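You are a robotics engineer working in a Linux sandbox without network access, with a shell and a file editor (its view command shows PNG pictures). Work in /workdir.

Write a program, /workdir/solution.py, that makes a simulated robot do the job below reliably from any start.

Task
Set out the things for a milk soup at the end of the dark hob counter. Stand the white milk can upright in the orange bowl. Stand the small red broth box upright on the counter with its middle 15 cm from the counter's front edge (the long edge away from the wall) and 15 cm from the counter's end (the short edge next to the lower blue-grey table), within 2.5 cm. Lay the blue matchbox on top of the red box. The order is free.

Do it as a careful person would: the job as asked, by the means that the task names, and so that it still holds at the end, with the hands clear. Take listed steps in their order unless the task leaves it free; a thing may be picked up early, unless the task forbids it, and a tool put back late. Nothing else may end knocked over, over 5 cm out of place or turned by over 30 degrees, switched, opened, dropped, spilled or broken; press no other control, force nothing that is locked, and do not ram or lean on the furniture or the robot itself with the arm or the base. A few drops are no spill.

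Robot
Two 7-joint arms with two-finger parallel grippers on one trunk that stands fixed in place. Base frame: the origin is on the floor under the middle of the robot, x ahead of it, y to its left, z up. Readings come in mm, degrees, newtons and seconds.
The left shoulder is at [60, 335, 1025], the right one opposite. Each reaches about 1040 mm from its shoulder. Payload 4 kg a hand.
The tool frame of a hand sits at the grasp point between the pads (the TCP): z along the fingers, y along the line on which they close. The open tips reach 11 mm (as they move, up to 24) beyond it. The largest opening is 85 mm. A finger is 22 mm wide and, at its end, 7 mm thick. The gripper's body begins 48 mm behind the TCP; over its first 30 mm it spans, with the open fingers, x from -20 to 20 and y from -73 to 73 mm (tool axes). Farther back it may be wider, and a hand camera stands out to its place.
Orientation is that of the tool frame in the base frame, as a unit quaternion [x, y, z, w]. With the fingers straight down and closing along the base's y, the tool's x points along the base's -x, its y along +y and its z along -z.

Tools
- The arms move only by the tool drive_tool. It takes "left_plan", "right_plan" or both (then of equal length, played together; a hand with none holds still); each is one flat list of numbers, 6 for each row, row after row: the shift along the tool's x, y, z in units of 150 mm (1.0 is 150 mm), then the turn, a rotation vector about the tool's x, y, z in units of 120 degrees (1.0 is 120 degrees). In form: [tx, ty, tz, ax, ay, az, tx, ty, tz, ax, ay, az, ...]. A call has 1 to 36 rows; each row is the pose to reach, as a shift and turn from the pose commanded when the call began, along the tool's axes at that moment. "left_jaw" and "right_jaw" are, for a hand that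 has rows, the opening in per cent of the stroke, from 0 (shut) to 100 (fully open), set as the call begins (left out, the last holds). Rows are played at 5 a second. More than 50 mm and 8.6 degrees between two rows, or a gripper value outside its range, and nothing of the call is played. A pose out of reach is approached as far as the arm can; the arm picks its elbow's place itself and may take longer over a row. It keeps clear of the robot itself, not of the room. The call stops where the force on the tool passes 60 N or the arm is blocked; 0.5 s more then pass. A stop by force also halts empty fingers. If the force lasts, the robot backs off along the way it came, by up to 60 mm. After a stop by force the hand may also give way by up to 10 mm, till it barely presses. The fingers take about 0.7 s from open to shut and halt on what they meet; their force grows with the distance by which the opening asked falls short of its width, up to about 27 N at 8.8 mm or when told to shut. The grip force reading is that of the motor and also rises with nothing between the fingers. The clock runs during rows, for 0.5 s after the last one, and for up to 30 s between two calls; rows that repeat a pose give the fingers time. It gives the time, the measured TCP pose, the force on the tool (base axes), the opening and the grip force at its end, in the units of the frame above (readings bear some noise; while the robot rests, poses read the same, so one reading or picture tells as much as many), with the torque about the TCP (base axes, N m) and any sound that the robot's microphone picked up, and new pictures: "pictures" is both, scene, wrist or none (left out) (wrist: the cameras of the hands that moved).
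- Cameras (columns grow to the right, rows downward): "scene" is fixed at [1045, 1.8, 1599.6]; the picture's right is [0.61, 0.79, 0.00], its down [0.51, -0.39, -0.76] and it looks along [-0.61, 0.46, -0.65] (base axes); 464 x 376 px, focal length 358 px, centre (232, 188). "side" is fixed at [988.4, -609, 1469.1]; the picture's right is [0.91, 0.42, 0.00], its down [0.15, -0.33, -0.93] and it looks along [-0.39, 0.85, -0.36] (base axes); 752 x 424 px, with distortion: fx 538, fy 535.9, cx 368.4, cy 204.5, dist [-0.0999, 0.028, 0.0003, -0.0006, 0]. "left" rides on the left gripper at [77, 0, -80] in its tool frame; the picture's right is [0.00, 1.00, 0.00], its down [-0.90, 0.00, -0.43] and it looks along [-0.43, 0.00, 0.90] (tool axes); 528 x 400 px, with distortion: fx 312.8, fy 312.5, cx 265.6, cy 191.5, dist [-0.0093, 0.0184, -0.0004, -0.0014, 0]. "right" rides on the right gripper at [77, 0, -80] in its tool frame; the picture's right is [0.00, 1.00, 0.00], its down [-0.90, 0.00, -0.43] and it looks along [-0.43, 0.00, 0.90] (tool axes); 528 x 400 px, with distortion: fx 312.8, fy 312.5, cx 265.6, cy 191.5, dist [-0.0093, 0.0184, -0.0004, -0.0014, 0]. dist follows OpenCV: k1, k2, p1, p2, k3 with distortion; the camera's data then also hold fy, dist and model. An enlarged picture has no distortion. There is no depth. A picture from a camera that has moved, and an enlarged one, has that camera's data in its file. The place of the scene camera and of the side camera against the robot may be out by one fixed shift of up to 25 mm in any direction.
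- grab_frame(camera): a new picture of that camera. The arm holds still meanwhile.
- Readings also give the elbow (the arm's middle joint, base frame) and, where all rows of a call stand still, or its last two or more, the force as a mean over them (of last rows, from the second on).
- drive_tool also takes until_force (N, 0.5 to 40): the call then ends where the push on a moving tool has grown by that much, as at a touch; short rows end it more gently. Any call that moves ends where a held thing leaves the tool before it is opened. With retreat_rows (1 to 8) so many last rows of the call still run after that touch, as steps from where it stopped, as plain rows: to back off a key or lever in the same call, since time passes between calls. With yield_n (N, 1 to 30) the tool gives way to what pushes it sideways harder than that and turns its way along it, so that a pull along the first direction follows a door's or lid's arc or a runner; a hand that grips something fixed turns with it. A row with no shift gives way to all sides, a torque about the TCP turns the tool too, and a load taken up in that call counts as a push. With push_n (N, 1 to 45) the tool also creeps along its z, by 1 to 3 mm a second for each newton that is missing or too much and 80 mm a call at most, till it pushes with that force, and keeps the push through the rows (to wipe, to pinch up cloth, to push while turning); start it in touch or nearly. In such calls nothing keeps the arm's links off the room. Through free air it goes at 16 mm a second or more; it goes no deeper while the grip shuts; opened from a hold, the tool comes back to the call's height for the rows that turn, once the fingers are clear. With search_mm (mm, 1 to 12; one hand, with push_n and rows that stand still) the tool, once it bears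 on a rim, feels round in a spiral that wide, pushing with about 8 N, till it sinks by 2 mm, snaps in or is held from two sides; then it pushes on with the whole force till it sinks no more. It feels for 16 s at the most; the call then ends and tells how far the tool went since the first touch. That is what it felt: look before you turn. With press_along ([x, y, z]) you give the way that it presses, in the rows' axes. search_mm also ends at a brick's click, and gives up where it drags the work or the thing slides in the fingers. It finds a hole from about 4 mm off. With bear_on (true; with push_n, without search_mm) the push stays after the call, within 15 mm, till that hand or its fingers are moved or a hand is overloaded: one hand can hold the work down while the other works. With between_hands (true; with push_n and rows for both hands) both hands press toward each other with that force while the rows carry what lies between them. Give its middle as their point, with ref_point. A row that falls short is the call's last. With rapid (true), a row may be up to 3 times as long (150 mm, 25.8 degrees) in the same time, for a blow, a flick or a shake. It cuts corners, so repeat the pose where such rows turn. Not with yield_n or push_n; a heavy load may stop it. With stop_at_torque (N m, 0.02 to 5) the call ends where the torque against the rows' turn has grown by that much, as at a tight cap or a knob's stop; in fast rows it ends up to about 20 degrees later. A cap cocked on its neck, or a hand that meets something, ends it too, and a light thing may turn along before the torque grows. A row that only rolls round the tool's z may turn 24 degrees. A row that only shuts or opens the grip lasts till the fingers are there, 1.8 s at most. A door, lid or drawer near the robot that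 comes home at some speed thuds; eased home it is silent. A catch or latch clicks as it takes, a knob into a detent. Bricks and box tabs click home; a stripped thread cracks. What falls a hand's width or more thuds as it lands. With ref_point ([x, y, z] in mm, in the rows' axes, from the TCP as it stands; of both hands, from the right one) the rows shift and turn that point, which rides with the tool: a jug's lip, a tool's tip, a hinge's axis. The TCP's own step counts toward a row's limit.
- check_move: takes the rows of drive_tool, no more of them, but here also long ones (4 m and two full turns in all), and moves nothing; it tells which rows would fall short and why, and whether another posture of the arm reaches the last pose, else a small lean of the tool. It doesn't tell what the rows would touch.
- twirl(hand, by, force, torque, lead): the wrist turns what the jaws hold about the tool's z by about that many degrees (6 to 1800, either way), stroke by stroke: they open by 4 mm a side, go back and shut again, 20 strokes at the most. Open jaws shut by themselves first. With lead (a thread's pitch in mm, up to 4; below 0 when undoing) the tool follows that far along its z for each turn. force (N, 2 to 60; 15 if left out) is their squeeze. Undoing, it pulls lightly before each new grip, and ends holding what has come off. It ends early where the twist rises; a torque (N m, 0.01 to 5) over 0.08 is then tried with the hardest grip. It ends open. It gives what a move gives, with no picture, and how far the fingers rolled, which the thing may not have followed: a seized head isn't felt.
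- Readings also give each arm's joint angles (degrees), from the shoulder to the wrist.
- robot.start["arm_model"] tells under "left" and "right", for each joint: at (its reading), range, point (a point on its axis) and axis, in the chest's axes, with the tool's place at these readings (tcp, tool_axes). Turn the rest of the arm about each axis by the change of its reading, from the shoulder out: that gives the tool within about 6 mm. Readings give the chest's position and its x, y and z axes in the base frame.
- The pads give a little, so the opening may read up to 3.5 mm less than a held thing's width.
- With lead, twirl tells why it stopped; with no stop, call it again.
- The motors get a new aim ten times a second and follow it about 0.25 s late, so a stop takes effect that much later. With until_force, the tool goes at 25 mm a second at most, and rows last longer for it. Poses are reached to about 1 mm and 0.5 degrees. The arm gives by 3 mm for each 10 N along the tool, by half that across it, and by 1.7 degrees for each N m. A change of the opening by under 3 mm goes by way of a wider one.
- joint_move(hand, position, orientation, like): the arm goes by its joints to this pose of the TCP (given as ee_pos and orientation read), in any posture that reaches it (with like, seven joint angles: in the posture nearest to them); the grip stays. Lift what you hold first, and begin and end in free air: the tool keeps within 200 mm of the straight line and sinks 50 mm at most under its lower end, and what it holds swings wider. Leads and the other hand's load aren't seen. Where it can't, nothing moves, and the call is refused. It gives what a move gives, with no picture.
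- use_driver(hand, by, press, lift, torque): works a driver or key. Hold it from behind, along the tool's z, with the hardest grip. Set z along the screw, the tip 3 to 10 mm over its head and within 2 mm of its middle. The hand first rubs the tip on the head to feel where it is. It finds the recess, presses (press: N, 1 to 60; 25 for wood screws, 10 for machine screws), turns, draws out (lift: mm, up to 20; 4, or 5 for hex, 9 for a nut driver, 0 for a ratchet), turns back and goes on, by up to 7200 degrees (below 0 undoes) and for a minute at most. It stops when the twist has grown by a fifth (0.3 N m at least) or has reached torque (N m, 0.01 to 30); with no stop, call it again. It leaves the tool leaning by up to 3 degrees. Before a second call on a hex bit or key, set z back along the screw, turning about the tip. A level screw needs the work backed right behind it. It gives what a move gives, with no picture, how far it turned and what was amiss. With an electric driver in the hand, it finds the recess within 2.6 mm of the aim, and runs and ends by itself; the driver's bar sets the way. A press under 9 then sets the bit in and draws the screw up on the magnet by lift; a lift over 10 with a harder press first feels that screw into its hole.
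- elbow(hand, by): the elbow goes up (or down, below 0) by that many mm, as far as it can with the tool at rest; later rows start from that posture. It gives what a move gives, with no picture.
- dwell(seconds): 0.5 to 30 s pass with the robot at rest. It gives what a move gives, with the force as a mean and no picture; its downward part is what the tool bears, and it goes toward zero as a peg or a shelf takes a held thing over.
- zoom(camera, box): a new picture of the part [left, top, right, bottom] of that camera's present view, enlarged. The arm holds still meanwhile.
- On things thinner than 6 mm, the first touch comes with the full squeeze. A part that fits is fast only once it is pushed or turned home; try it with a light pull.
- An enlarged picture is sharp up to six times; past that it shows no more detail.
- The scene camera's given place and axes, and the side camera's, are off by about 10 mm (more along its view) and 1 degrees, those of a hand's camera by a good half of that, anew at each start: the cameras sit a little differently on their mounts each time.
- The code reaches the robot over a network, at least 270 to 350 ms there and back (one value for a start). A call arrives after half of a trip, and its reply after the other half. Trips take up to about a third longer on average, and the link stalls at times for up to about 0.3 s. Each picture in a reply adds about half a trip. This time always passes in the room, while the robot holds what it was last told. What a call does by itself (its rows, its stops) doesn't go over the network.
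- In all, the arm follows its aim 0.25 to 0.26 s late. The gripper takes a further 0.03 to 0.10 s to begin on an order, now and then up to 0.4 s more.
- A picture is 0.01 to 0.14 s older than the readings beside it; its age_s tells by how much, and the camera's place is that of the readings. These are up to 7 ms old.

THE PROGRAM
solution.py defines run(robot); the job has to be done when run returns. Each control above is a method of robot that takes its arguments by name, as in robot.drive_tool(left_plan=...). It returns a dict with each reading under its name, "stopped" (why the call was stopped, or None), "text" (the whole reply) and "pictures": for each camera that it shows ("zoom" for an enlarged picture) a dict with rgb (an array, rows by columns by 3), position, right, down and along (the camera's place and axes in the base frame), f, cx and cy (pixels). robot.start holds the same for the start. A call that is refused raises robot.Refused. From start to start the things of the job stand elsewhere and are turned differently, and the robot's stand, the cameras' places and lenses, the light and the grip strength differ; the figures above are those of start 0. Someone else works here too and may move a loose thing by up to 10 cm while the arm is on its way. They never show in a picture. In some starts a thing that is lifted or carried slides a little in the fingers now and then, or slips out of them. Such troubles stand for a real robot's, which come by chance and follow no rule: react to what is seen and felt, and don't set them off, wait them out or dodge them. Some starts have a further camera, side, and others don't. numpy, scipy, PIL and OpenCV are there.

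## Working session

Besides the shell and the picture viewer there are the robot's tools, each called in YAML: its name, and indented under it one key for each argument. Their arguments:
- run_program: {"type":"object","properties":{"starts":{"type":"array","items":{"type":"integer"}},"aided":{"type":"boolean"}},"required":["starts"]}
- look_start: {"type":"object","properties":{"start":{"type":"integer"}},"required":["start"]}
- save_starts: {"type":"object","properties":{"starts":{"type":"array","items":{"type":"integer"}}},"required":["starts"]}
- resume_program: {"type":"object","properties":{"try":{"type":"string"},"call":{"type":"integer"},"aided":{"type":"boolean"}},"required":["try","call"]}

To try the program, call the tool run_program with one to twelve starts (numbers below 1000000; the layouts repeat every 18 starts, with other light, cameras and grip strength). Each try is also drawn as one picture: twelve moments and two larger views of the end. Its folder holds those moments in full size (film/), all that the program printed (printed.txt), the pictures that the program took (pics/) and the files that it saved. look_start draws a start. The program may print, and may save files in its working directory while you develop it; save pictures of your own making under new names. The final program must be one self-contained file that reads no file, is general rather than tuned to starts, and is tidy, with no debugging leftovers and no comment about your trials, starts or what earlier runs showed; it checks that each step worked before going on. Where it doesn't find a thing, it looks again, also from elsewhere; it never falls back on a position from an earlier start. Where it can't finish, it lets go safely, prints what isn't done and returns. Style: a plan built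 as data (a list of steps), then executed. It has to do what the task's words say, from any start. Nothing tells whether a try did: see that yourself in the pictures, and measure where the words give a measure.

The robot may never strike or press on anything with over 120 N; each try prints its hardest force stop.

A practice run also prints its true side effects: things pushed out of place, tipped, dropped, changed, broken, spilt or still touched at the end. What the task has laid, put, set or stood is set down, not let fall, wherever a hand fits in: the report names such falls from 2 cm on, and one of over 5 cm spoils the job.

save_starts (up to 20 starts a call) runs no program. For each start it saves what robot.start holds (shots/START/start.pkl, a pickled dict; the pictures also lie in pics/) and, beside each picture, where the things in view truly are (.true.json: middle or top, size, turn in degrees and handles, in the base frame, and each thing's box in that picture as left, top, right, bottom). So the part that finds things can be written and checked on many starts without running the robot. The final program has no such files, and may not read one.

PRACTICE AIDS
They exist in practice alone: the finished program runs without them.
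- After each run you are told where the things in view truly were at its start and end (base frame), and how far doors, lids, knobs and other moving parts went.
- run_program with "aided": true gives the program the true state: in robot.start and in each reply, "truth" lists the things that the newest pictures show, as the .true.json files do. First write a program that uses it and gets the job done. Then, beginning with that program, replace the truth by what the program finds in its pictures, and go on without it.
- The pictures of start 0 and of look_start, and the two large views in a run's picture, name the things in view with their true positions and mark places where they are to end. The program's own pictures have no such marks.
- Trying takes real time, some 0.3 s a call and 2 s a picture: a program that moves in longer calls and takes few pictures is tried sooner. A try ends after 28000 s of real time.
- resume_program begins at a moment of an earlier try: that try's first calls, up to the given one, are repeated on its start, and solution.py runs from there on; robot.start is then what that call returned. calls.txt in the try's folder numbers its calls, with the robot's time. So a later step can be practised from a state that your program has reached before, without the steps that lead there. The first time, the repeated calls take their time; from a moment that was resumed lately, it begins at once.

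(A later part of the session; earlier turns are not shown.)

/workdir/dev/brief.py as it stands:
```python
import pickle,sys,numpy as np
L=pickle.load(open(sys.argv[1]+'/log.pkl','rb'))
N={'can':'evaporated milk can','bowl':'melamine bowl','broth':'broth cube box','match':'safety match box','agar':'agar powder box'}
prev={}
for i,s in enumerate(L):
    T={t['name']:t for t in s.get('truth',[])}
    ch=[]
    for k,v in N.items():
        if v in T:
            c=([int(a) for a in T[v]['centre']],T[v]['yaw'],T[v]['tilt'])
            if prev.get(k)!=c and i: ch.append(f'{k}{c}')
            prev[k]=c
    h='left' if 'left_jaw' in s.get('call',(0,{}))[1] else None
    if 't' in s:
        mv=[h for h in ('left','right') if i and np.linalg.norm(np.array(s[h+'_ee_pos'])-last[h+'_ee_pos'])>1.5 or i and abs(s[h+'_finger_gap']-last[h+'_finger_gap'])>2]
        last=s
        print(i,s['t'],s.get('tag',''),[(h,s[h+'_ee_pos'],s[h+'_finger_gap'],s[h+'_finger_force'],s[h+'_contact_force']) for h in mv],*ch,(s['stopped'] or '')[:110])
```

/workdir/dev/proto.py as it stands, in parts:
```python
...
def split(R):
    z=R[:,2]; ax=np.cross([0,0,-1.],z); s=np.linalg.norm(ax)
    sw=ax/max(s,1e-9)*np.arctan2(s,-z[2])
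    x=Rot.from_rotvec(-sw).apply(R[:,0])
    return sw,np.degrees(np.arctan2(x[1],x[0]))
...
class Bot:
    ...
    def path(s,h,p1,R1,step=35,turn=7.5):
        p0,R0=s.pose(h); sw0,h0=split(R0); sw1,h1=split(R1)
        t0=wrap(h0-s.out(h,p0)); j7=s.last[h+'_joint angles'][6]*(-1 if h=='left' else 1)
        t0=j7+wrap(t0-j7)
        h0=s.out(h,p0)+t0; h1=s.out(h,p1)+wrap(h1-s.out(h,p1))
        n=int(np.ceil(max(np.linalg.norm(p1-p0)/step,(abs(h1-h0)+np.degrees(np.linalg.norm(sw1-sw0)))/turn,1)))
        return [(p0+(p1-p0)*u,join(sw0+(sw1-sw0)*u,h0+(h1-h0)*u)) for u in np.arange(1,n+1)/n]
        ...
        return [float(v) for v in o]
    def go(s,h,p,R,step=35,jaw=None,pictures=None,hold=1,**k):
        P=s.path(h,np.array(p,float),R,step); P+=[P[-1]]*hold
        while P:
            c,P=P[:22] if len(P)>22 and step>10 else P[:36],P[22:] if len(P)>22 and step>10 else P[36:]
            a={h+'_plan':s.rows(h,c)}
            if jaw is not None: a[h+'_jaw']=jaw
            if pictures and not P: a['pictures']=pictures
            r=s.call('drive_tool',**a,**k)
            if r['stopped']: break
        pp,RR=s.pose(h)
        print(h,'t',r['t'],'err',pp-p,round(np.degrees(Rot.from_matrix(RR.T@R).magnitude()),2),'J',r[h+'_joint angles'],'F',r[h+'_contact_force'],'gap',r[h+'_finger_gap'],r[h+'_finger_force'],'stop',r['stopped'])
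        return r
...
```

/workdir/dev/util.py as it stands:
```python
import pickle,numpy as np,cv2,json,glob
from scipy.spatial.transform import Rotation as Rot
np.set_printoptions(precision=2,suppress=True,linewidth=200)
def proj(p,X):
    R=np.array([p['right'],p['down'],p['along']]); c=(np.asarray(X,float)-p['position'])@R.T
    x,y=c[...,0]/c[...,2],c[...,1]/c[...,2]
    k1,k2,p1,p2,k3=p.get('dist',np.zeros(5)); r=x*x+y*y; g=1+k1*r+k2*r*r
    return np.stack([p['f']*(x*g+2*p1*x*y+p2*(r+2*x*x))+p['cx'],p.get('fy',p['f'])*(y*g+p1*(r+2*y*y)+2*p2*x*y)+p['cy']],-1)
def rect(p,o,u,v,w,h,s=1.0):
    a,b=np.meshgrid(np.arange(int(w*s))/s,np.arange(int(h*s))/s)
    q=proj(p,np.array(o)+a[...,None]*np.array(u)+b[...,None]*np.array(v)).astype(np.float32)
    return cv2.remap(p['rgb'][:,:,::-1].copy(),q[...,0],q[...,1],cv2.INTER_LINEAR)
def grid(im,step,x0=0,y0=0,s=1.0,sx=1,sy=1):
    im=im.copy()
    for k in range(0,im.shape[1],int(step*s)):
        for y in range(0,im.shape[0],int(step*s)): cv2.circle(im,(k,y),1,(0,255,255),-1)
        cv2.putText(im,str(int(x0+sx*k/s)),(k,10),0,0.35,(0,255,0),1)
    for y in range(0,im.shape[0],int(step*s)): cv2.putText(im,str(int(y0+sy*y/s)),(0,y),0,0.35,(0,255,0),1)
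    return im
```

```bash
cd /workdir; for s in 2 7 13; do echo == $s; python3 dev/brief.py runs/005_start$s | grep -E "broth|match|lost" | cut -c1-250 | tail -n 19; done; grep -H "MOVED\|LOST\|no look" runs/005*/out.txt; for s in 1 2 3 4 6 7 8 9 11 12 13 14; do echo $s $(grep -h "touch dz" runs/005_start$s/out.txt | sed 's/touch dz//'); done
```

```text
== 2
33 113.3 look broth [('left', [570.9, 141.8, 1104.9], 85.6, 0.1, [0.7, -0.1, -0.5])] 
34 116.2 pre broth [('left', [611.5, 124.7, 1017.9], 58.3, 0.0, [-0.4, 0.9, 0.4])] 
35 119.6 at broth [('left', [614.6, 122.7, 935.5], 58.3, 0.2, [0.3, 0.1, -0.5])] 
36 121.8 shut broth [('left', [616.1, 122.2, 935.0], 29.5, 36.9, [-1.0, -0.6, 2.6])] broth([617, 122, 925], 180.0, 0) 
37 124.5 lift broth [('left', [615.0, 122.3, 957.3], 29.5, 36.6, [-0.5, 0.3, -0.3])] broth([616, 122, 947], -180.0, 1) 
38 127.1 up broth [('left', [616.2, 124.1, 1054.5], 29.5, 36.9, [-0.2, 0.0, -0.2])] broth([617, 124, 1045], 179.0, 1) 
39 130.5 over broth [('left', [529.8, -51.6, 1053.7], 29.5, 36.7, [-0.3, -0.4, -0.8])] broth([530, -52, 1044], 141.0, 0) 
40 133.9 low broth [('left', [529.5, -49.3, 960.1], 29.5, 36.3, [0.1, 0.1, 0.1])] broth([530, -50, 950], 141.0, 0) 
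41 138.8 touch broth [('left', [530.5, -49.1, 935.2], 29.5, 37.1, [0.7, 0.9, 0.9])] broth([531, -50, 925], 140.0, 1) stopped in row 19 (left hand): the force on the tool changed by as much as was asked; the commanded pose now l
42 141.3  [('left', [530.5, -49.1, 935.2], 57.9, 0.1, [-0.7, -0.1, -0.1])] broth([531, -49, 925], 140.0, 0) 
43 144.3 after broth [('left', [528.1, -45.5, 1034.8], 57.9, 0.0, [0.0, -0.4, -0.6])] 
44 147.7 look match [('left', [472.1, 126.1, 1087.7], 57.9, 0.0, [0.3, 1.2, 0.5])] 
45 151.0 pre match [('left', [515.8, 106.4, 1011.0], 63.1, 0.0, [0.1, -0.1, 0.7])] 
46 154.4 at match [('left', [517.0, 104.2, 928.2], 63.1, 0.1, [0.1, 0.5, -0.6])] match([587, 35, 908], 120.0, 0) 
47 156.7 shut match [('left', [517.5, 103.9, 925.9], 0.0, 27.1, [0.3, -0.6, -0.9])] 
48 159.3 lift match [('left', [517.4, 104.3, 950.9], 0.0, 26.8, [-0.3, -0.2, -0.3])] 
49 162.1 up match [('left', [517.5, 103.9, 1056.7], 0.0, 27.4, [-0.1, -0.6, 0.3])] 
50 165.3 over match [('left', [530.3, -46.7, 1057.4], 0.0, 27.4, [-0.3, 0.5, -0.3])] 
== 7
26 87.0 look broth [('right', [534.0, 21.2, 1106.4], 85.2, 0.0, [-0.3, 0.1, 1.2])] 
27 90.3 pre broth [('right', [559.8, 52.6, 1016.3], 58.7, 0.0, [0.2, -0.3, 0.2])] 
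28 93.9 at broth [('right', [572.7, 52.5, 934.6], 58.7, 0.0, [-0.4, -0.1, -1.0])] broth([587, -10, 925], 174.0, 0) 
29 96.2 shut broth [('right', [573.5, 51.6, 933.8], 0.0, 17.9, [-0.2, -0.1, 0.9])] 
30 98.9 lift broth [('right', [572.4, 51.1, 958.0], 0.0, 18.0, [-0.2, 1.1, -0.2])] 
31 101.6 up broth [('right', [573.5, 52.5, 1053.7], 0.0, 17.9, [0.3, -0.7, 0.1])] 
32 104.9 over broth [('right', [529.0, -101.1, 1054.2], 0.0, 17.3, [-0.2, 0.3, -0.5])] 
35 111.7 look match [('right', [453.4, 22.9, 1088.2], 0.0, 18.2, [0.0, -1.0, -0.1])] 
36 115.4 pre match [('right', [489.0, 42.5, 1012.7], 63.5, 0.1, [-0.1, -0.1, 0.2])] 
37 118.8 at match [('right', [489.9, 53.0, 926.3], 63.5, 0.2, [-0.6, 0.8, 1.0])] 
38 121.1 shut match [('right', [489.3, 52.8, 927.8], 35.8, 21.8, [-0.6, -0.3, 0.9])] 
39 123.8 lift match [('right', [489.0, 53.0, 951.1], 35.8, 21.8, [-0.6, -0.8, -0.9])] match([489, 55, 932], 94.0, 0) 
40 126.6 up match [('right', [489.3, 51.5, 1057.6], 35.8, 22.1, [0.2, 0.4, -0.4])] match([489, 53, 1038], 94.0, 0) 
41 131.8 over match [('right', [583.5, -9.5, 1057.2], 35.8, 21.7, [-0.5, 0.7, 1.0])] match([585, -10, 1037], -6.0, 0) 
42 134.6 low match [('right', [584.6, -9.4, 1001.9], 35.8, 22.0, [1.0, -0.3, 0.1])] match([586, -10, 982], -6.0, 0) 
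43 139.7 touch match [('right', [584.5, -10.0, 977.6], 35.8, 21.4, [0.1, -0.6, 1.0])] match([587, -10, 958], -6.0, 0) stopped in row 20 (right hand): the force on the tool changed by as much as was asked; the commanded pose now 
44 142.0  [('right', [584.4, -10.0, 977.7], 63.7, 0.1, [0.1, -0.3, -0.5])] match([586, -10, 958], -6.0, 0) 
45 145.1 after match [('right', [576.2, -9.5, 1076.8], 63.7, 0.1, [-0.1, -0.5, -0.3])] 
== 13
26 86.7 look broth [('right', [548.0, 30.8, 1104.4], 85.0, 0.0, [-0.4, 0.2, 0.2])] 
27 90.0 pre broth [('right', [574.9, 60.7, 1017.4], 58.4, 0.0, [0.4, 0.2, 0.0])] 
28 93.9 at broth [('right', [587.8, 60.9, 933.6], 57.9, 0.1, [-0.3, -0.5, -0.2])] bowl([623, -91, 931], 87.0, 0) broth([565, -10, 915], 167.0, 90) 
29 96.2 shut broth [('right', [587.8, 60.8, 933.9], 0.0, 19.4, [0.7, 0.5, 0.1])] 
30 98.9 lift broth [('right', [588.8, 61.8, 958.7], 0.0, 19.5, [-0.1, -0.3, 0.2])] 
31 101.5 up broth [('right', [589.5, 59.1, 1053.4], 0.0, 19.7, [-0.6, 0.3, 0.1])] 
32 105.0 over broth [('right', [479.0, -100.0, 1055.3], 0.0, 19.2, [-0.5, 0.6, -0.3])] 
35 111.5 look match [('right', [460.4, 14.9, 1088.3], 0.0, 19.2, [-0.6, 0.8, -0.2])] 
36 114.5 pre match [('right', [496.5, 41.9, 1011.2], 62.8, 0.1, [0.1, 0.7, -0.5])] 
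37 118.0 at match [('right', [496.4, 45.8, 928.6], 62.8, 0.0, [1.0, -0.7, 0.4])] 
38 120.2 shut match [('right', [497.5, 46.0, 928.0], 35.7, 24.1, [-1.7, 0.1, 4.0])] match([498, 48, 908], 72.0, 1) 
39 122.7 lift match [('right', [498.1, 45.2, 948.4], 35.7, 24.0, [0.3, 0.2, -0.5])] match([499, 47, 929], 72.0, 0) 
40 125.5 up match [('right', [497.3, 44.9, 1057.6], 35.7, 23.6, [-0.7, 0.0, -0.4])] match([498, 47, 1038], 72.0, 0) 
41 130.0 over match [('right', [564.2, -9.9, 1054.4], 35.7, 24.5, [1.5, -0.1, -0.3])] match([566, -10, 1035], -13.0, 0) 
42 133.0 low match [('right', [564.1, -9.8, 992.3], 35.7, 23.7, [-0.2, -0.1, 0.0])] match([566, -10, 973], -13.0, 0) 
43 135.3 touch match [('right', [563.4, -8.0, 989.6], 35.7, 23.7, [-0.4, -0.3, 0.5])] broth([565, -9, 915], 167.0, 90) match([565, -8, 970], -13.0, 0) stopped in row 5 (right hand): the force on the tool changed by as much as was asked; the commanded
44 137.8  [('right', [563.6, -8.0, 989.6], 63.8, 0.0, [0.2, -0.2, 0.2])] match([564, -8, 953], -9.0, 30) 
45 140.8 after match [('right', [558.7, -8.5, 1088.1], 63.8, 0.0, [0.3, 0.1, -0.9])] 
runs/005_start12/out.txt:MOVED
runs/005_start13/out.txt:LOST
runs/005_start2/out.txt:LOST
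runs/005_start4/out.txt:MOVED
runs/005_start7/out.txt:LOST
runs/005_start8/out.txt:MOVED
1 [-0.13 -1.32 25.63] [ 0.57 -0.32 11.37] [ 0.51 -0.14 2.23]
2 [-0.14 0.55 -1.3 ] [0.77 0.68 1.22]
3 [-0.47 -0.66 -2.99] [-0.11 0.41 1.47] [ 0. 0.2 -1.5]
4 [0.56 0.37 3. ] [-0.3 1.2 5. ] [-1.9 -0.8 5.1]
6 [0.16 0.76 1.21] [-0.89 -0.47 4.16] [0.94 0.05 2.62]
7 [ 0.19 0.04 -2.87] [ 0.09 -0.27 0.53]
8 [-0.64 -0.39 -2.36] [0.56 1.2 7.74] [ 1.14 -0.95 -0.98]
9 [-1.87 -0.42 -3.59] [-0.39 0.73 -0.34] [ 0.3 -0.78 0.13]
11 [ 0.82 -0.65 -1.93] [ 1.12 -0.06 0.42] [ 0.3 0.1 -0.4]
12 [ 0.53 0.79 -2.2 ] [ 0. 0.5 -0.1] [ 1.3 -0.9 -0.9]
13 [ 0.96 -0.32 -3.38] [-0.33 1.71 23.23]
14 [-1.16 -0.66 -1.37] [ 0.2 -0.2 -0.1] [-0.9 -0.7 0.6]
```

```bash
cd /workdir; for s in 1 4 6 8 12; do echo == $s; python3 dev/brief.py runs/005_start$s | grep -E "can\(|broth\(|match\(|bowl\(" | sed -e "s/stopped in row.*//" -e "s/\[('[a-z]*', //" | cut -c1-200; done; ls runs/005_start13/pics | tr '\n' ' '; ls runs/005_start13/film
```

```text
== 1
17 58.5 shut can [721.8, -197.0, 978.5], 74.2, 31.1, [-0.2, 0.1, 1.0])] can([723, -199, 950], 150.0, 0) 
18 61.1 lift can [721.1, -197.4, 1006.9], 73.5, 31.8, [0.3, 2.0, 1.0])] can([722, -199, 950], 152.0, 0) 
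19 63.4 up can [720.5, -197.3, 1071.3], 73.5, 31.2, [0.6, -1.1, -4.4])] can([722, -199, 1014], 152.0, 0) 
20 67.0 over can [852.9, -42.0, 1073.3], 73.5, 31.3, [0.4, 0.0, -4.1])] can([854, -42, 1016], 176.0, 0) 
21 70.0 low can [852.1, -42.9, 1011.2], 73.5, 31.5, [0.3, 0.3, -3.3])] can([854, -44, 954], 176.0, 0) bowl([854, -44, 931], 102.0, 0) 
28 89.4 shut broth [742.1, 88.8, 933.7], 29.5, 31.8, [0.6, -0.3, -0.9])] broth([743, 89, 925], -180.0, 0) 
29 92.0 lift broth [742.5, 88.7, 959.0], 29.5, 31.7, [-0.4, -1.0, -0.6])] broth([744, 89, 950], -180.0, 0) 
30 94.6 up broth [741.1, 89.1, 1053.4], 29.5, 31.8, [-0.9, -0.7, -0.5])] broth([742, 89, 1043], 180.0, 1) 
31 99.0 over broth [479.8, -97.7, 1054.3], 28.9, 31.7, [-0.1, -0.8, -0.4])] broth([480, -98, 1040], 134.0, 5) 
32 102.3 low broth [478.2, -98.7, 959.0], 28.9, 31.5, [0.9, 0.6, -1.1])] broth([479, -99, 943], 134.0, 7) 
33 106.0 touch broth [479.4, -99.1, 945.0], 28.9, 31.5, [-0.2, -0.2, 1.1])] broth([480, -100, 929], 134.0, 7) 
34 108.3  [479.4, -99.1, 945.1], 58.4, 0.1, [0.6, 0.2, 0.0])] broth([481, -100, 925], 134.0, 0) 
40 126.9 lift match [626.0, 110.2, 951.0], 35.5, 31.8, [0.1, -0.2, -0.1])] match([626, 109, 933], -71.0, 0) 
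41 129.7 up match [625.6, 111.6, 1056.7], 35.5, 31.8, [0.0, -0.2, -0.2])] match([626, 110, 1039], -71.0, 0) 
42 133.6 over match [480.4, -99.2, 1057.1], 35.5, 31.8, [0.3, 0.3, -0.8])] match([481, -100, 1039], -46.0, 0) 
43 136.4 low match [479.6, -100.4, 1001.3], 35.5, 31.4, [-0.1, -0.5, -0.1])] match([481, -101, 981], -46.0, 1) 
44 141.2 touch match [480.6, -99.2, 978.6], 35.5, 31.3, [0.1, 0.9, 1.5])] match([481, -100, 958], -46.0, 0) 
== 4
16 55.0 pre can [823.6, 100.4, 1050.7], 85.2, 0.1, [-1.0, -0.1, 0.5])] can([946, 113, 950], 46.0, 0) 
20 66.7 shut can [942.8, 114.3, 978.5], 73.7, 30.3, [-0.3, -0.4, -0.3])] can([947, 112, 950], 44.0, 0) 
21 69.4 lift can [942.5, 114.9, 1002.2], 73.7, 31.0, [0.6, 0.6, -4.5])] can([947, 113, 974], 44.0, 0) 
22 72.0 up can [941.4, 113.8, 1074.3], 73.7, 30.3, [-0.6, 0.2, -4.5])] can([946, 112, 1046], 44.0, 0) 
23 77.0 over can [672.2, 24.7, 1071.3], 73.2, 30.0, [-0.2, 0.0, -3.4])] can([675, 22, 1041], 18.0, 1) 
24 80.1 low can [670.0, 25.3, 1012.0], 73.2, 29.0, [-0.4, 0.1, -3.3])] can([673, 22, 979], 17.0, 2) 
25 85.1 touch can [671.2, 25.9, 988.0], 73.2, 28.7, [1.3, -0.9, -2.0])] can([674, 23, 955], 17.0, 1) bowl([674, 23, 931], -45.0, 0) 
26 87.4  [671.3, 26.3, 988.4], 85.1, 0.1, [0.8, -0.1, 0.3])] can([674, 23, 954], 17.0, 0) 
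31 103.4 shut broth [541.3, 214.1, 933.6], 29.2, 31.0, [-0.7, 0.3, 0.3])] broth([540, 214, 925], 180.0, 0) 
32 106.1 lift broth [541.0, 214.3, 958.3], 29.2, 31.0, [-0.7, 0.0, -1.1])] broth([540, 214, 950], 180.0, 0) 
33 108.8 up broth [539.3, 215.9, 1055.8], 29.2, 31.0, [0.4, -0.8, -0.1])] broth([538, 216, 1047], 180.0, 1) 
34 112.8 over broth [483.9, -54.4, 1051.2], 29.0, 31.3, [0.3, -1.1, -0.5])] broth([483, -54, 1038], 138.0, 1) 
35 116.3 low broth [478.4, -49.2, 958.6], 29.0, 31.0, [-0.4, 0.3, -1.1])] broth([478, -48, 945], 137.0, 1) 
36 120.9 touch broth [479.7, -48.8, 939.0], 29.0, 31.4, [0.3, -0.1, 0.9])] broth([479, -48, 926], 137.0, 1) 
37 123.3  [479.6, -48.8, 939.0], 58.3, 0.0, [-1.2, 0.0, 0.2])] broth([479, -48, 925], 137.0, 0) 
43 142.5 lift match [428.8, 235.4, 950.4], 35.2, 30.3, [0.7, 0.1, 0.2])] match([428, 235, 933], 180.0, 0) 
44 145.4 up match [429.4, 235.8, 1054.2], 35.2, 30.6, [0.0, 0.1, 1.0])] match([428, 236, 1032], -180.0, 1) 
45 149.7 over match [481.1, -47.5, 1054.3], 35.2, 31.2, [0.4, -0.2, 0.0])] match([480, -47, 1032], 137.0, 1) 
46 152.5 low match [480.0, -49.9, 1003.3], 35.2, 30.9, [0.4, 0.7, 0.3])] match([479, -49, 981], 137.0, 1) 
47 157.2 touch match [477.1, -48.8, 980.6], 35.2, 30.8, [-0.4, -1.1, 1.5])] match([477, -48, 958], 137.0, 1) 
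48 159.7  [477.1, -48.7, 980.7], 63.1, 0.1, [-0.6, -0.5, -0.3])] match([477, -48, 958], 137.0, 0) 
== 6
18 58.8 shut can [908.0, -61.3, 978.6], 73.9, 31.6, [0.3, 2.9, 2.1])] can([911, -61, 950], 9.0, 0) 
19 61.3 lift can [908.1, -61.8, 1002.0], 73.7, 30.3, [-0.1, 0.4, -4.5])] can([909, -62, 970], 12.0, 1) 
20 63.6 up can [908.3, -61.8, 1073.0], 73.7, 30.8, [0.4, -0.4, -4.1])] can([909, -61, 1041], 12.0, 1) 
21 67.2 over can [753.9, -65.4, 1073.0], 73.7, 30.5, [0.3, 0.5, -3.8])] can([755, -65, 1041], 45.0, 1) 
22 70.2 low can [754.4, -65.0, 1010.8], 73.7, 31.1, [0.5, -0.4, -3.9])] can([755, -64, 978], 46.0, 1) 
23 75.3 touch can [754.7, -64.4, 986.5], 73.7, 30.9, [0.4, -0.3, -3.4])] can([755, -63, 954], 46.0, 1) 
24 77.5  [754.7, -64.4, 986.4], 85.4, 0.1, [-0.1, -0.2, -0.7])] can([756, -63, 954], 46.0, 0) 
36 119.6 shut broth [636.5, 127.8, 934.6], 29.6, 32.0, [0.3, 0.1, 0.0])] broth([636, 128, 925], -180.0, 0) 
37 122.4 lift broth [636.5, 127.8, 958.1], 29.6, 31.6, [-0.6, 0.2, -1.0])] broth([636, 128, 949], 180.0, 1) 
38 124.9 up broth [637.3, 128.3, 1054.2], 29.6, 31.8, [-0.4, 0.2, 0.3])] broth([637, 128, 1045], 180.0, 1) 
39 128.8 over broth [529.0, -100.4, 1053.5], 29.2, 31.8, [0.6, -0.4, -0.4])] broth([528, -100, 1041], 137.0, 2) 
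40 132.2 low broth [529.6, -97.9, 960.4], 29.2, 31.8, [0.0, -0.5, -0.8])] broth([529, -97, 948], 137.0, 2) 
41 137.0 touch broth [528.6, -100.0, 938.1], 29.2, 31.4, [-0.6, -0.4, 0.2])] broth([528, -100, 926], 137.0, 2) 
42 139.3  [528.6, -100.1, 938.2], 58.1, 0.0, [0.0, 0.8, 0.6])] broth([528, -100, 925], 137.0, 0) 
47 155.0 shut match [519.8, 117.0, 928.0], 35.0, 32.4, [-0.2, -0.5, 0.2])] match([520, 113, 909], -78.0, 0) 
48 157.6 lift match [518.8, 117.4, 952.7], 35.0, 32.0, [0.6, -1.0, -0.1])] match([519, 113, 933], -78.0, 1) 
49 160.3 up match [520.3, 117.9, 1057.3], 35.0, 31.5, [1.1, 0.2, -0.2])] match([521, 114, 1036], -78.0, 1) 
50 163.9 over match [523.6, -98.2, 1055.3], 35.0, 31.8, [-0.8, -0.4, -0.1])] match([526, -101, 1034], -43.0, 1) 
51 166.7 low match [524.8, -97.0, 1002.3], 35.0, 31.6, [0.4, 0.0, 0.7])] match([528, -100, 980], -43.0, 1) 
52 171.5 touch match [526.1, -97.3, 980.2], 35.0, 31.3, [0.4, -0.1, 0.6])] match([529, -100, 958], -43.0, 1) 
53 173.7  [526.0, -97.3, 980.2], 63.2, 0.0, [0.6, 0.0, -0.2])] match([529, -100, 958], -43.0, 0) 
== 8
16 53.5 pre can [756.8, -202.6, 1058.0], 85.3, 0.1, [-0.6, 0.2, -0.3])] can([835, -193, 950], -152.0, 0) 
21 66.3 lift can [833.2, -193.3, 1003.6], 74.2, 25.5, [0.3, -0.9, -4.4])] can([836, -193, 974], -152.0, 0) 
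22 68.6 up can [832.0, -193.7, 1073.6], 74.2, 25.2, [-0.8, -0.1, -4.1])] can([835, -193, 1044], -152.0, 0) 
23 72.2 over can [677.5, -50.9, 1076.4], 74.2, 25.9, [0.1, 0.6, -5.0])] can([680, -50, 1047], -157.0, 0) 
24 75.2 low can [680.3, -49.3, 1009.8], 74.2, 26.0, [-0.3, 0.0, -4.9])] can([684, -49, 980], -157.0, 0) 
25 80.5 touch can [677.8, -50.6, 983.7], 74.2, 25.9, [0.0, -0.2, -1.7])] can([681, -51, 954], -157.0, 0) 
37 123.3 at broth [677.2, 73.3, 938.7], 59.0, 0.8, [-2.5, 0.0, 4.7])] can([681, -51, 954], -158.0, 0) bowl([681, -50, 931], 179.0, 0) 
38 125.6 shut broth [676.7, 74.3, 934.7], 29.6, 25.9, [-0.2, -0.9, 6.8])] can([678, -37, 961], -162.0, 13) bowl([678, -42, 939], 177.0, 13) broth([677, 74, 925], -180.0, 0) 
39 128.2 lift broth [674.2, 73.5, 954.0], 29.6, 26.0, [-0.3, -0.6, -0.3])] can([677, -53, 954], -161.0, 0) bowl([678, -52, 931], 177.0, 0) broth([675, 74, 944], -180.0, 1) 
40 130.7 up broth [675.8, 73.9, 1055.3], 29.6, 25.3, [0.0, 0.1, -1.0])] broth([676, 74, 1040], -180.0, 3) 
41 134.6 over broth [530.7, -99.3, 1052.7], 29.6, 25.6, [-0.7, -0.3, 0.3])] broth([531, -100, 1038], 137.0, 3) 
42 137.9 low broth [527.0, -98.2, 959.3], 29.6, 25.9, [0.5, 0.4, -0.5])] broth([527, -98, 944], 137.0, 3) 
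43 142.0 touch broth [529.8, -98.1, 941.6], 29.6, 25.4, [1.0, 0.2, 0.7])] broth([530, -98, 927], 137.0, 3) 
44 144.4  [528.6, -98.6, 941.7], 58.7, 0.0, [0.0, -0.6, -0.2])] broth([530, -99, 925], 137.0, 0) 
49 160.0 shut match [454.6, 92.5, 927.9], 35.0, 26.0, [-0.2, -0.4, 0.1])] match([458, 93, 909], -170.0, 0) 
50 162.6 lift match [454.2, 92.5, 953.0], 35.0, 26.0, [-1.0, -1.1, -0.2])] match([458, 93, 934], -170.0, 0) 
51 165.4 up match [453.7, 91.2, 1057.4], 35.0, 25.8, [-0.4, 0.6, 0.0])] match([457, 92, 1039], -170.0, 0) 
52 169.0 over match [528.0, -94.5, 1057.4], 35.0, 26.2, [-0.4, 0.2, 0.9])] match([530, -97, 1039], 137.0, 1) 
53 171.8 low match [526.3, -97.3, 1005.2], 35.0, 25.5, [0.5, -0.2, 0.3])] match([529, -100, 987], 137.0, 0) 
54 177.2 touch match [528.3, -97.3, 976.6], 35.0, 25.6, [0.9, 0.1, 1.6])] match([531, -100, 958], 137.0, 0) 
== 12
16 53.3 pre can [814.5, 74.4, 1050.7], 85.2, 0.0, [-0.1, 0.1, 0.0])] can([923, 52, 950], 53.0, 0) 
21 66.3 lift can [920.7, 52.6, 1001.7], 73.1, 35.6, [0.1, -0.3, -3.3])] can([924, 52, 973], 53.0, 0) 
22 68.7 up can [918.2, 51.2, 1074.9], 73.1, 36.0, [-0.1, 0.7, -4.3])] can([922, 51, 1046], 53.0, 0) 
23 73.1 over can [693.3, -92.4, 1072.9], 73.1, 35.4, [-0.2, 1.1, -4.0])] can([695, -95, 1044], 8.0, 0) 
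24 76.0 low can [691.7, -90.7, 1009.2], 73.1, 35.8, [0.0, 0.3, -3.6])] can([694, -93, 980], 7.0, 0) 
25 81.5 touch can [692.5, -90.4, 982.8], 73.1, 35.9, [-0.4, 0.2, -1.8])] can([695, -93, 954], 7.0, 0) 
26 83.7  [692.5, -90.4, 982.6], 85.5, 0.0, [-0.4, 0.8, 0.1])] can([695, -93, 954], 8.0, 0) 
32 101.9 lift broth [591.5, 153.6, 960.2], 29.1, 36.0, [0.6, -0.1, -0.6])] broth([592, 154, 951], 180.0, 0) 
33 104.5 up broth [590.8, 151.7, 1052.4], 29.1, 35.8, [-0.3, -0.5, -0.4])] broth([591, 152, 1044], 180.0, 0) 
34 108.3 over broth [480.1, -49.7, 1053.3], 29.1, 35.8, [0.3, 0.0, -0.1])] broth([480, -50, 1044], 138.0, 0) 
35 111.7 low broth [479.8, -50.7, 960.0], 29.1, 36.1, [0.8, 0.1, -0.1])] broth([480, -51, 951], 138.0, 0) 
36 116.9 touch broth [480.0, -49.5, 933.9], 29.1, 35.6, [0.4, 0.3, 0.0])] broth([480, -50, 925], 137.0, 0) 
43 137.1 lift match [402.6, 144.5, 950.5], 35.5, 35.9, [-0.9, -0.6, 0.2])] match([402, 145, 934], 137.0, 0) 
44 139.8 up match [403.7, 145.8, 1055.5], 35.5, 35.9, [0.7, 0.2, -0.4])] match([403, 146, 1039], 138.0, 0) 
45 143.4 over match [477.3, -49.3, 1055.8], 35.5, 35.8, [0.6, -0.1, -0.4])] match([477, -49, 1039], 137.0, 0) 
46 146.2 low match [480.2, -49.3, 1000.9], 35.5, 35.3, [0.2, 0.7, -1.5])] match([480, -49, 984], 137.0, 0) 
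47 151.4 touch match [481.3, -50.9, 974.6], 35.5, 36.1, [0.3, -0.7, -0.1])] match([481, -51, 958], 137.0, 0) 
000_left.json 000_left.png 000_right.json 000_right.png 000_scene.json 000_scene.png 000_side.json 000_side.png 007_scene.json 007_scene.png 008_side.json 008_side.png 009_right.json 009_right.png 011_right.json 011_right.png 014_right.json 014_right.png 015_right.json 015_right.png 017_right.json 017_right.png 018_right.json 018_right.png 020_right.json 020_right.png 021_right.json 021_right.png 023_right.json 023_right.png 024_right.json 024_right.png 026_right.json 026_right.png 027_right.json 027_right.png 027_scene.json 027_scene.png 028_right.json 028_right.png 029_right.json 029_right.png 029_scene.json 029_scene.png 030_right.json 030_right.png 030_scene.json 030_scene.png 031_right.json 031_right.png 034_right.json 034_right.png 034_scene.json 034_scene.png 035_right.json 035_right.png 036_right.json 036_right.png 038_right.json 038_right.png 039_right.json 039_right.png 041_right.json 041_right.png 041_scene.json 041_scene.png 042_right.json 042_right.png 043_right.json 043_right.png 043_scene.json 043_scene.png 045_scene.json 045_scene.png 046_right.json 046_right.png 047_right.json 047_right.png 049_right.json 049_right.png 050_right.json 050_right.png 051_right.json 051_right.png 051_scene.json 051_scene.png 052_right.json 052_right.png 053_right.json 053_right.png 053_scene.json 053_scene.png 054_right.json 054_right.png 054_scene.json 054_scene.png 055_right.json 055_right.png 057_right.json 057_right.png 057_scene.json 057_scene.png 059_scene.json 059_scene.png 00_0s.png
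01_13s.png
02_32s.png
03_45s.png
04_57s.png
05_73s.png
06_83s.png
07_99s.png
08_109s.png
09_123s.png
10_141s.png
11_146s.png
```

```bash
cd /workdir; cat > dev/tags.py <<'E'
import pickle,sys,cv2,numpy as np
out=sys.argv[1]; cols=int(sys.argv[2]); ims=[]
for spec in sys.argv[3:]:
    d,tags=spec.split(':',1); L=pickle.load(open(d+'/log.pkl','rb'))
    for t in tags.split(','):
        cam=None
        if '@' in t: t,cam=t.split('@')
        for s in L:
            if s.get('tag')==t:
                for c,p in s['pictures'].items():
                    if (cam==c) or (cam is None and c in('left','right')):
                        im=p['rgb'][:,:,::-1].copy(); cv2.putText(im,d.split('_')[-1]+' '+t,(5,15),0,0.5,(0,255,255),1); ims.append(im)
h=400;w=528
o=np.zeros(((len(ims)+cols-1)//cols*h,cols*w,3),np.uint8)
for k,im in enumerate(ims): im=im[:h,:w]; o[k//cols*h:k//cols*h+im.shape[0],k%cols*w:k%cols*w+im.shape[1]]=im
cv2.imwrite(out,cv2.resize(o,None,fx=.75,fy=.75,interpolation=cv2.INTER_AREA))
E
python3 dev/tags.py /tmp/t.png 4 "runs/005_start13:pre broth,at broth,lift broth@scene,after match" "runs/005_start1:pre can,at can,shut can,lift can,over can,over can@scene,low can,after can,up broth,over broth,touch broth,at match,shut match,over match,low match,after match"
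```

```text
(no output)
```

View /tmp/t.png

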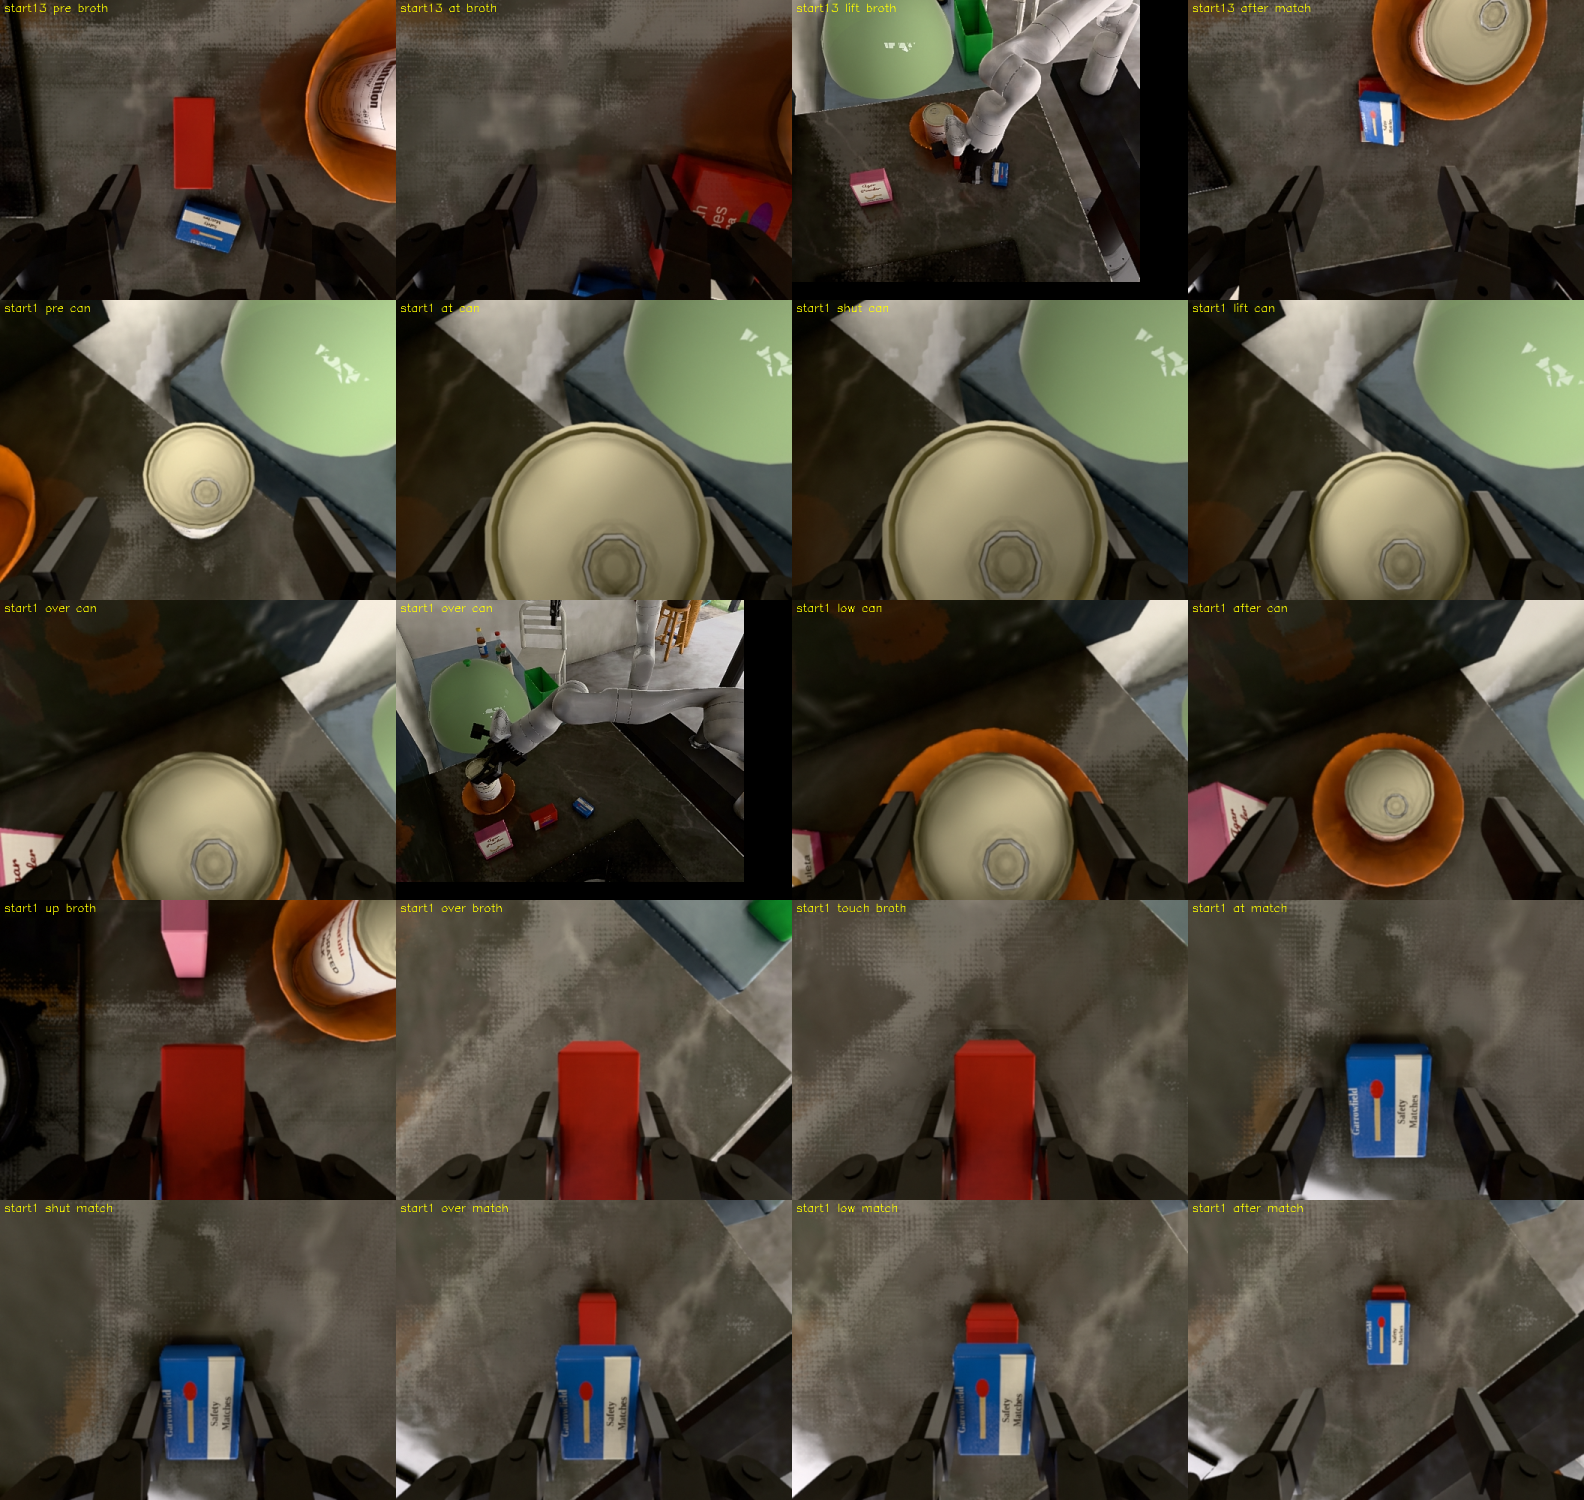

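```bash
cd /workdir; cat > /tmp/a.py <<'E'
import sys; sys.path.insert(0,'/workdir/dev')
from util import *
N={'evaporated milk can':'can','melamine bowl':'bowl','broth cube box':'broth','safety match box':'match','agar powder box':'agar'}
def corners(t):
    h=np.array(t['size'])/2; R=Rot.from_euler('z',t['yaw'],degrees=True).as_matrix()
    return np.array([[a,b,c] for a in(-1,1) for b in(-1,1) for c in(-1,1)])*h@R.T+t['centre']
crops={k:[] for k in N.values()}
rng=np.random.default_rng(0)
for d in sorted(glob.glob('runs/00[45]_start*')):
    for s in pickle.load(open(d+'/log.pkl','rb')):
        if s.get('tag','') not in('cal','parked','corner','bowl','look can','look broth','look match','end'): continue
        for c,p in s['pictures'].items():
            for t in s['truth']:
                if t['name'] in N:
                    q=proj(p,corners(t)); lo=q.min(0);hi=q.max(0); m=(hi-lo).max()*.7; cc=(lo+hi)/2
                    if (cc-m*.6).min()<0 or cc[0]+m*.6>p['rgb'].shape[1] or cc[1]+m*.6>260: continue
                    crops[N[t['name']]].append(cv2.resize(cv2.getRectSubPix(p['rgb'],(int(2*m),int(2*m)),tuple(map(float,cc))),(128,128),interpolation=cv2.INTER_CUBIC)[:,:,::-1])
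rows=[]
for k,n in (('broth',3),('match',2),('agar',1),('can',2),('bowl',1)):
    v=crops[k]; idx=rng.permutation(len(v))
    for r in range(n): rows.append(np.hstack([v[i] for i in idx[r*12:r*12+12]]))
cv2.imwrite('/tmp/t.png',np.vstack(rows))
E
python3 /tmp/a.py
```

```text
Traceback (most recent call last):
  File "/tmp/a.py", line 22, in <module>
    cv2.imwrite('/tmp/t.png',np.vstack(rows))
                             ~~~~~~~~~^^^^^^
ValueError: all the input array dimensions except for the concatenation axis must match exactly, but along dimension 1, the array at index 0 has size 1536 and the array at index 5 has size 1280
```

View /tmp/t.png

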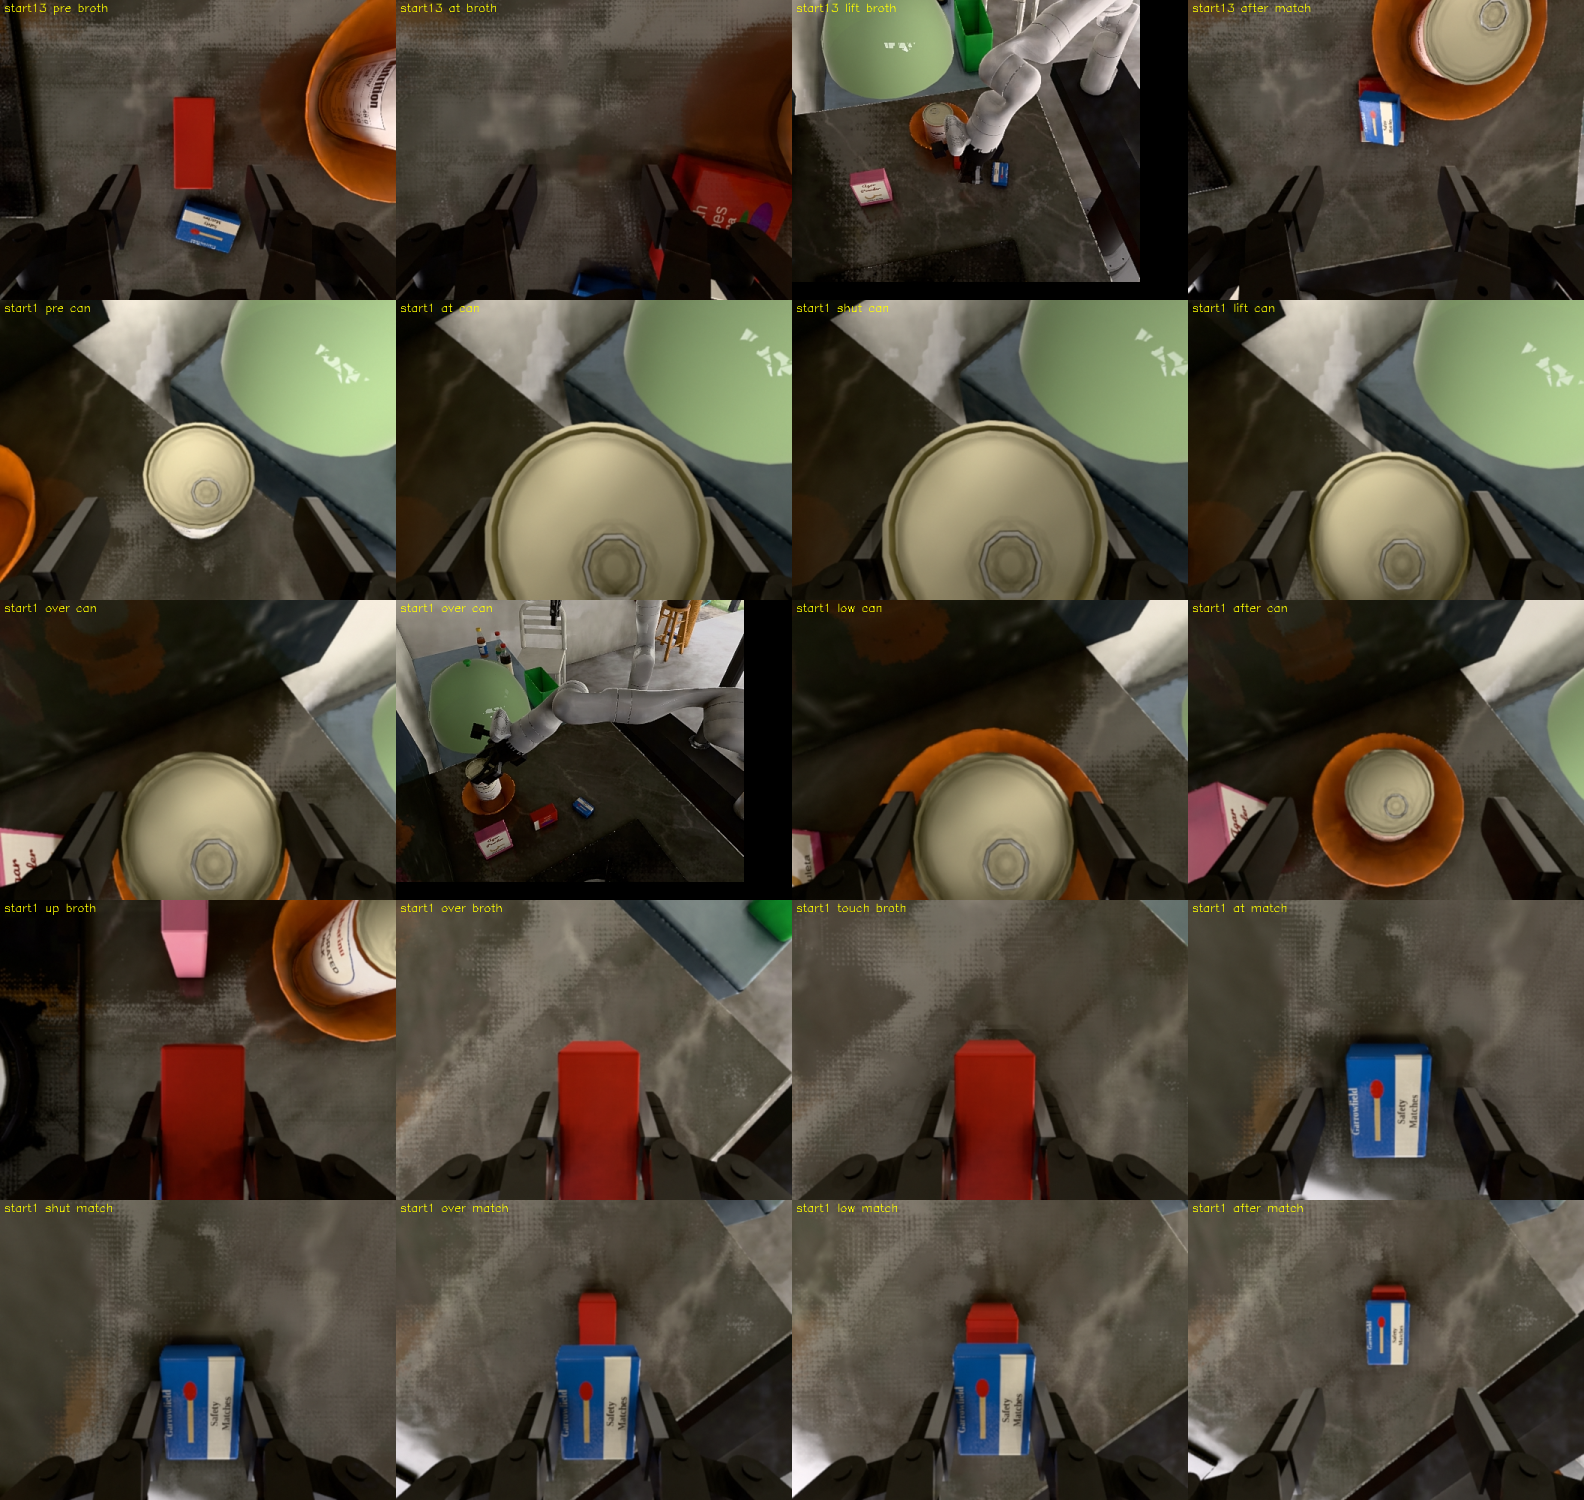

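```bash
cd /workdir; sed -i 's/idx=rng.permutation(len(v))/idx=np.tile(rng.permutation(len(v)),5)/' /tmp/a.py; python3 /tmp/a.py && echo ok
```

```text
ok
```

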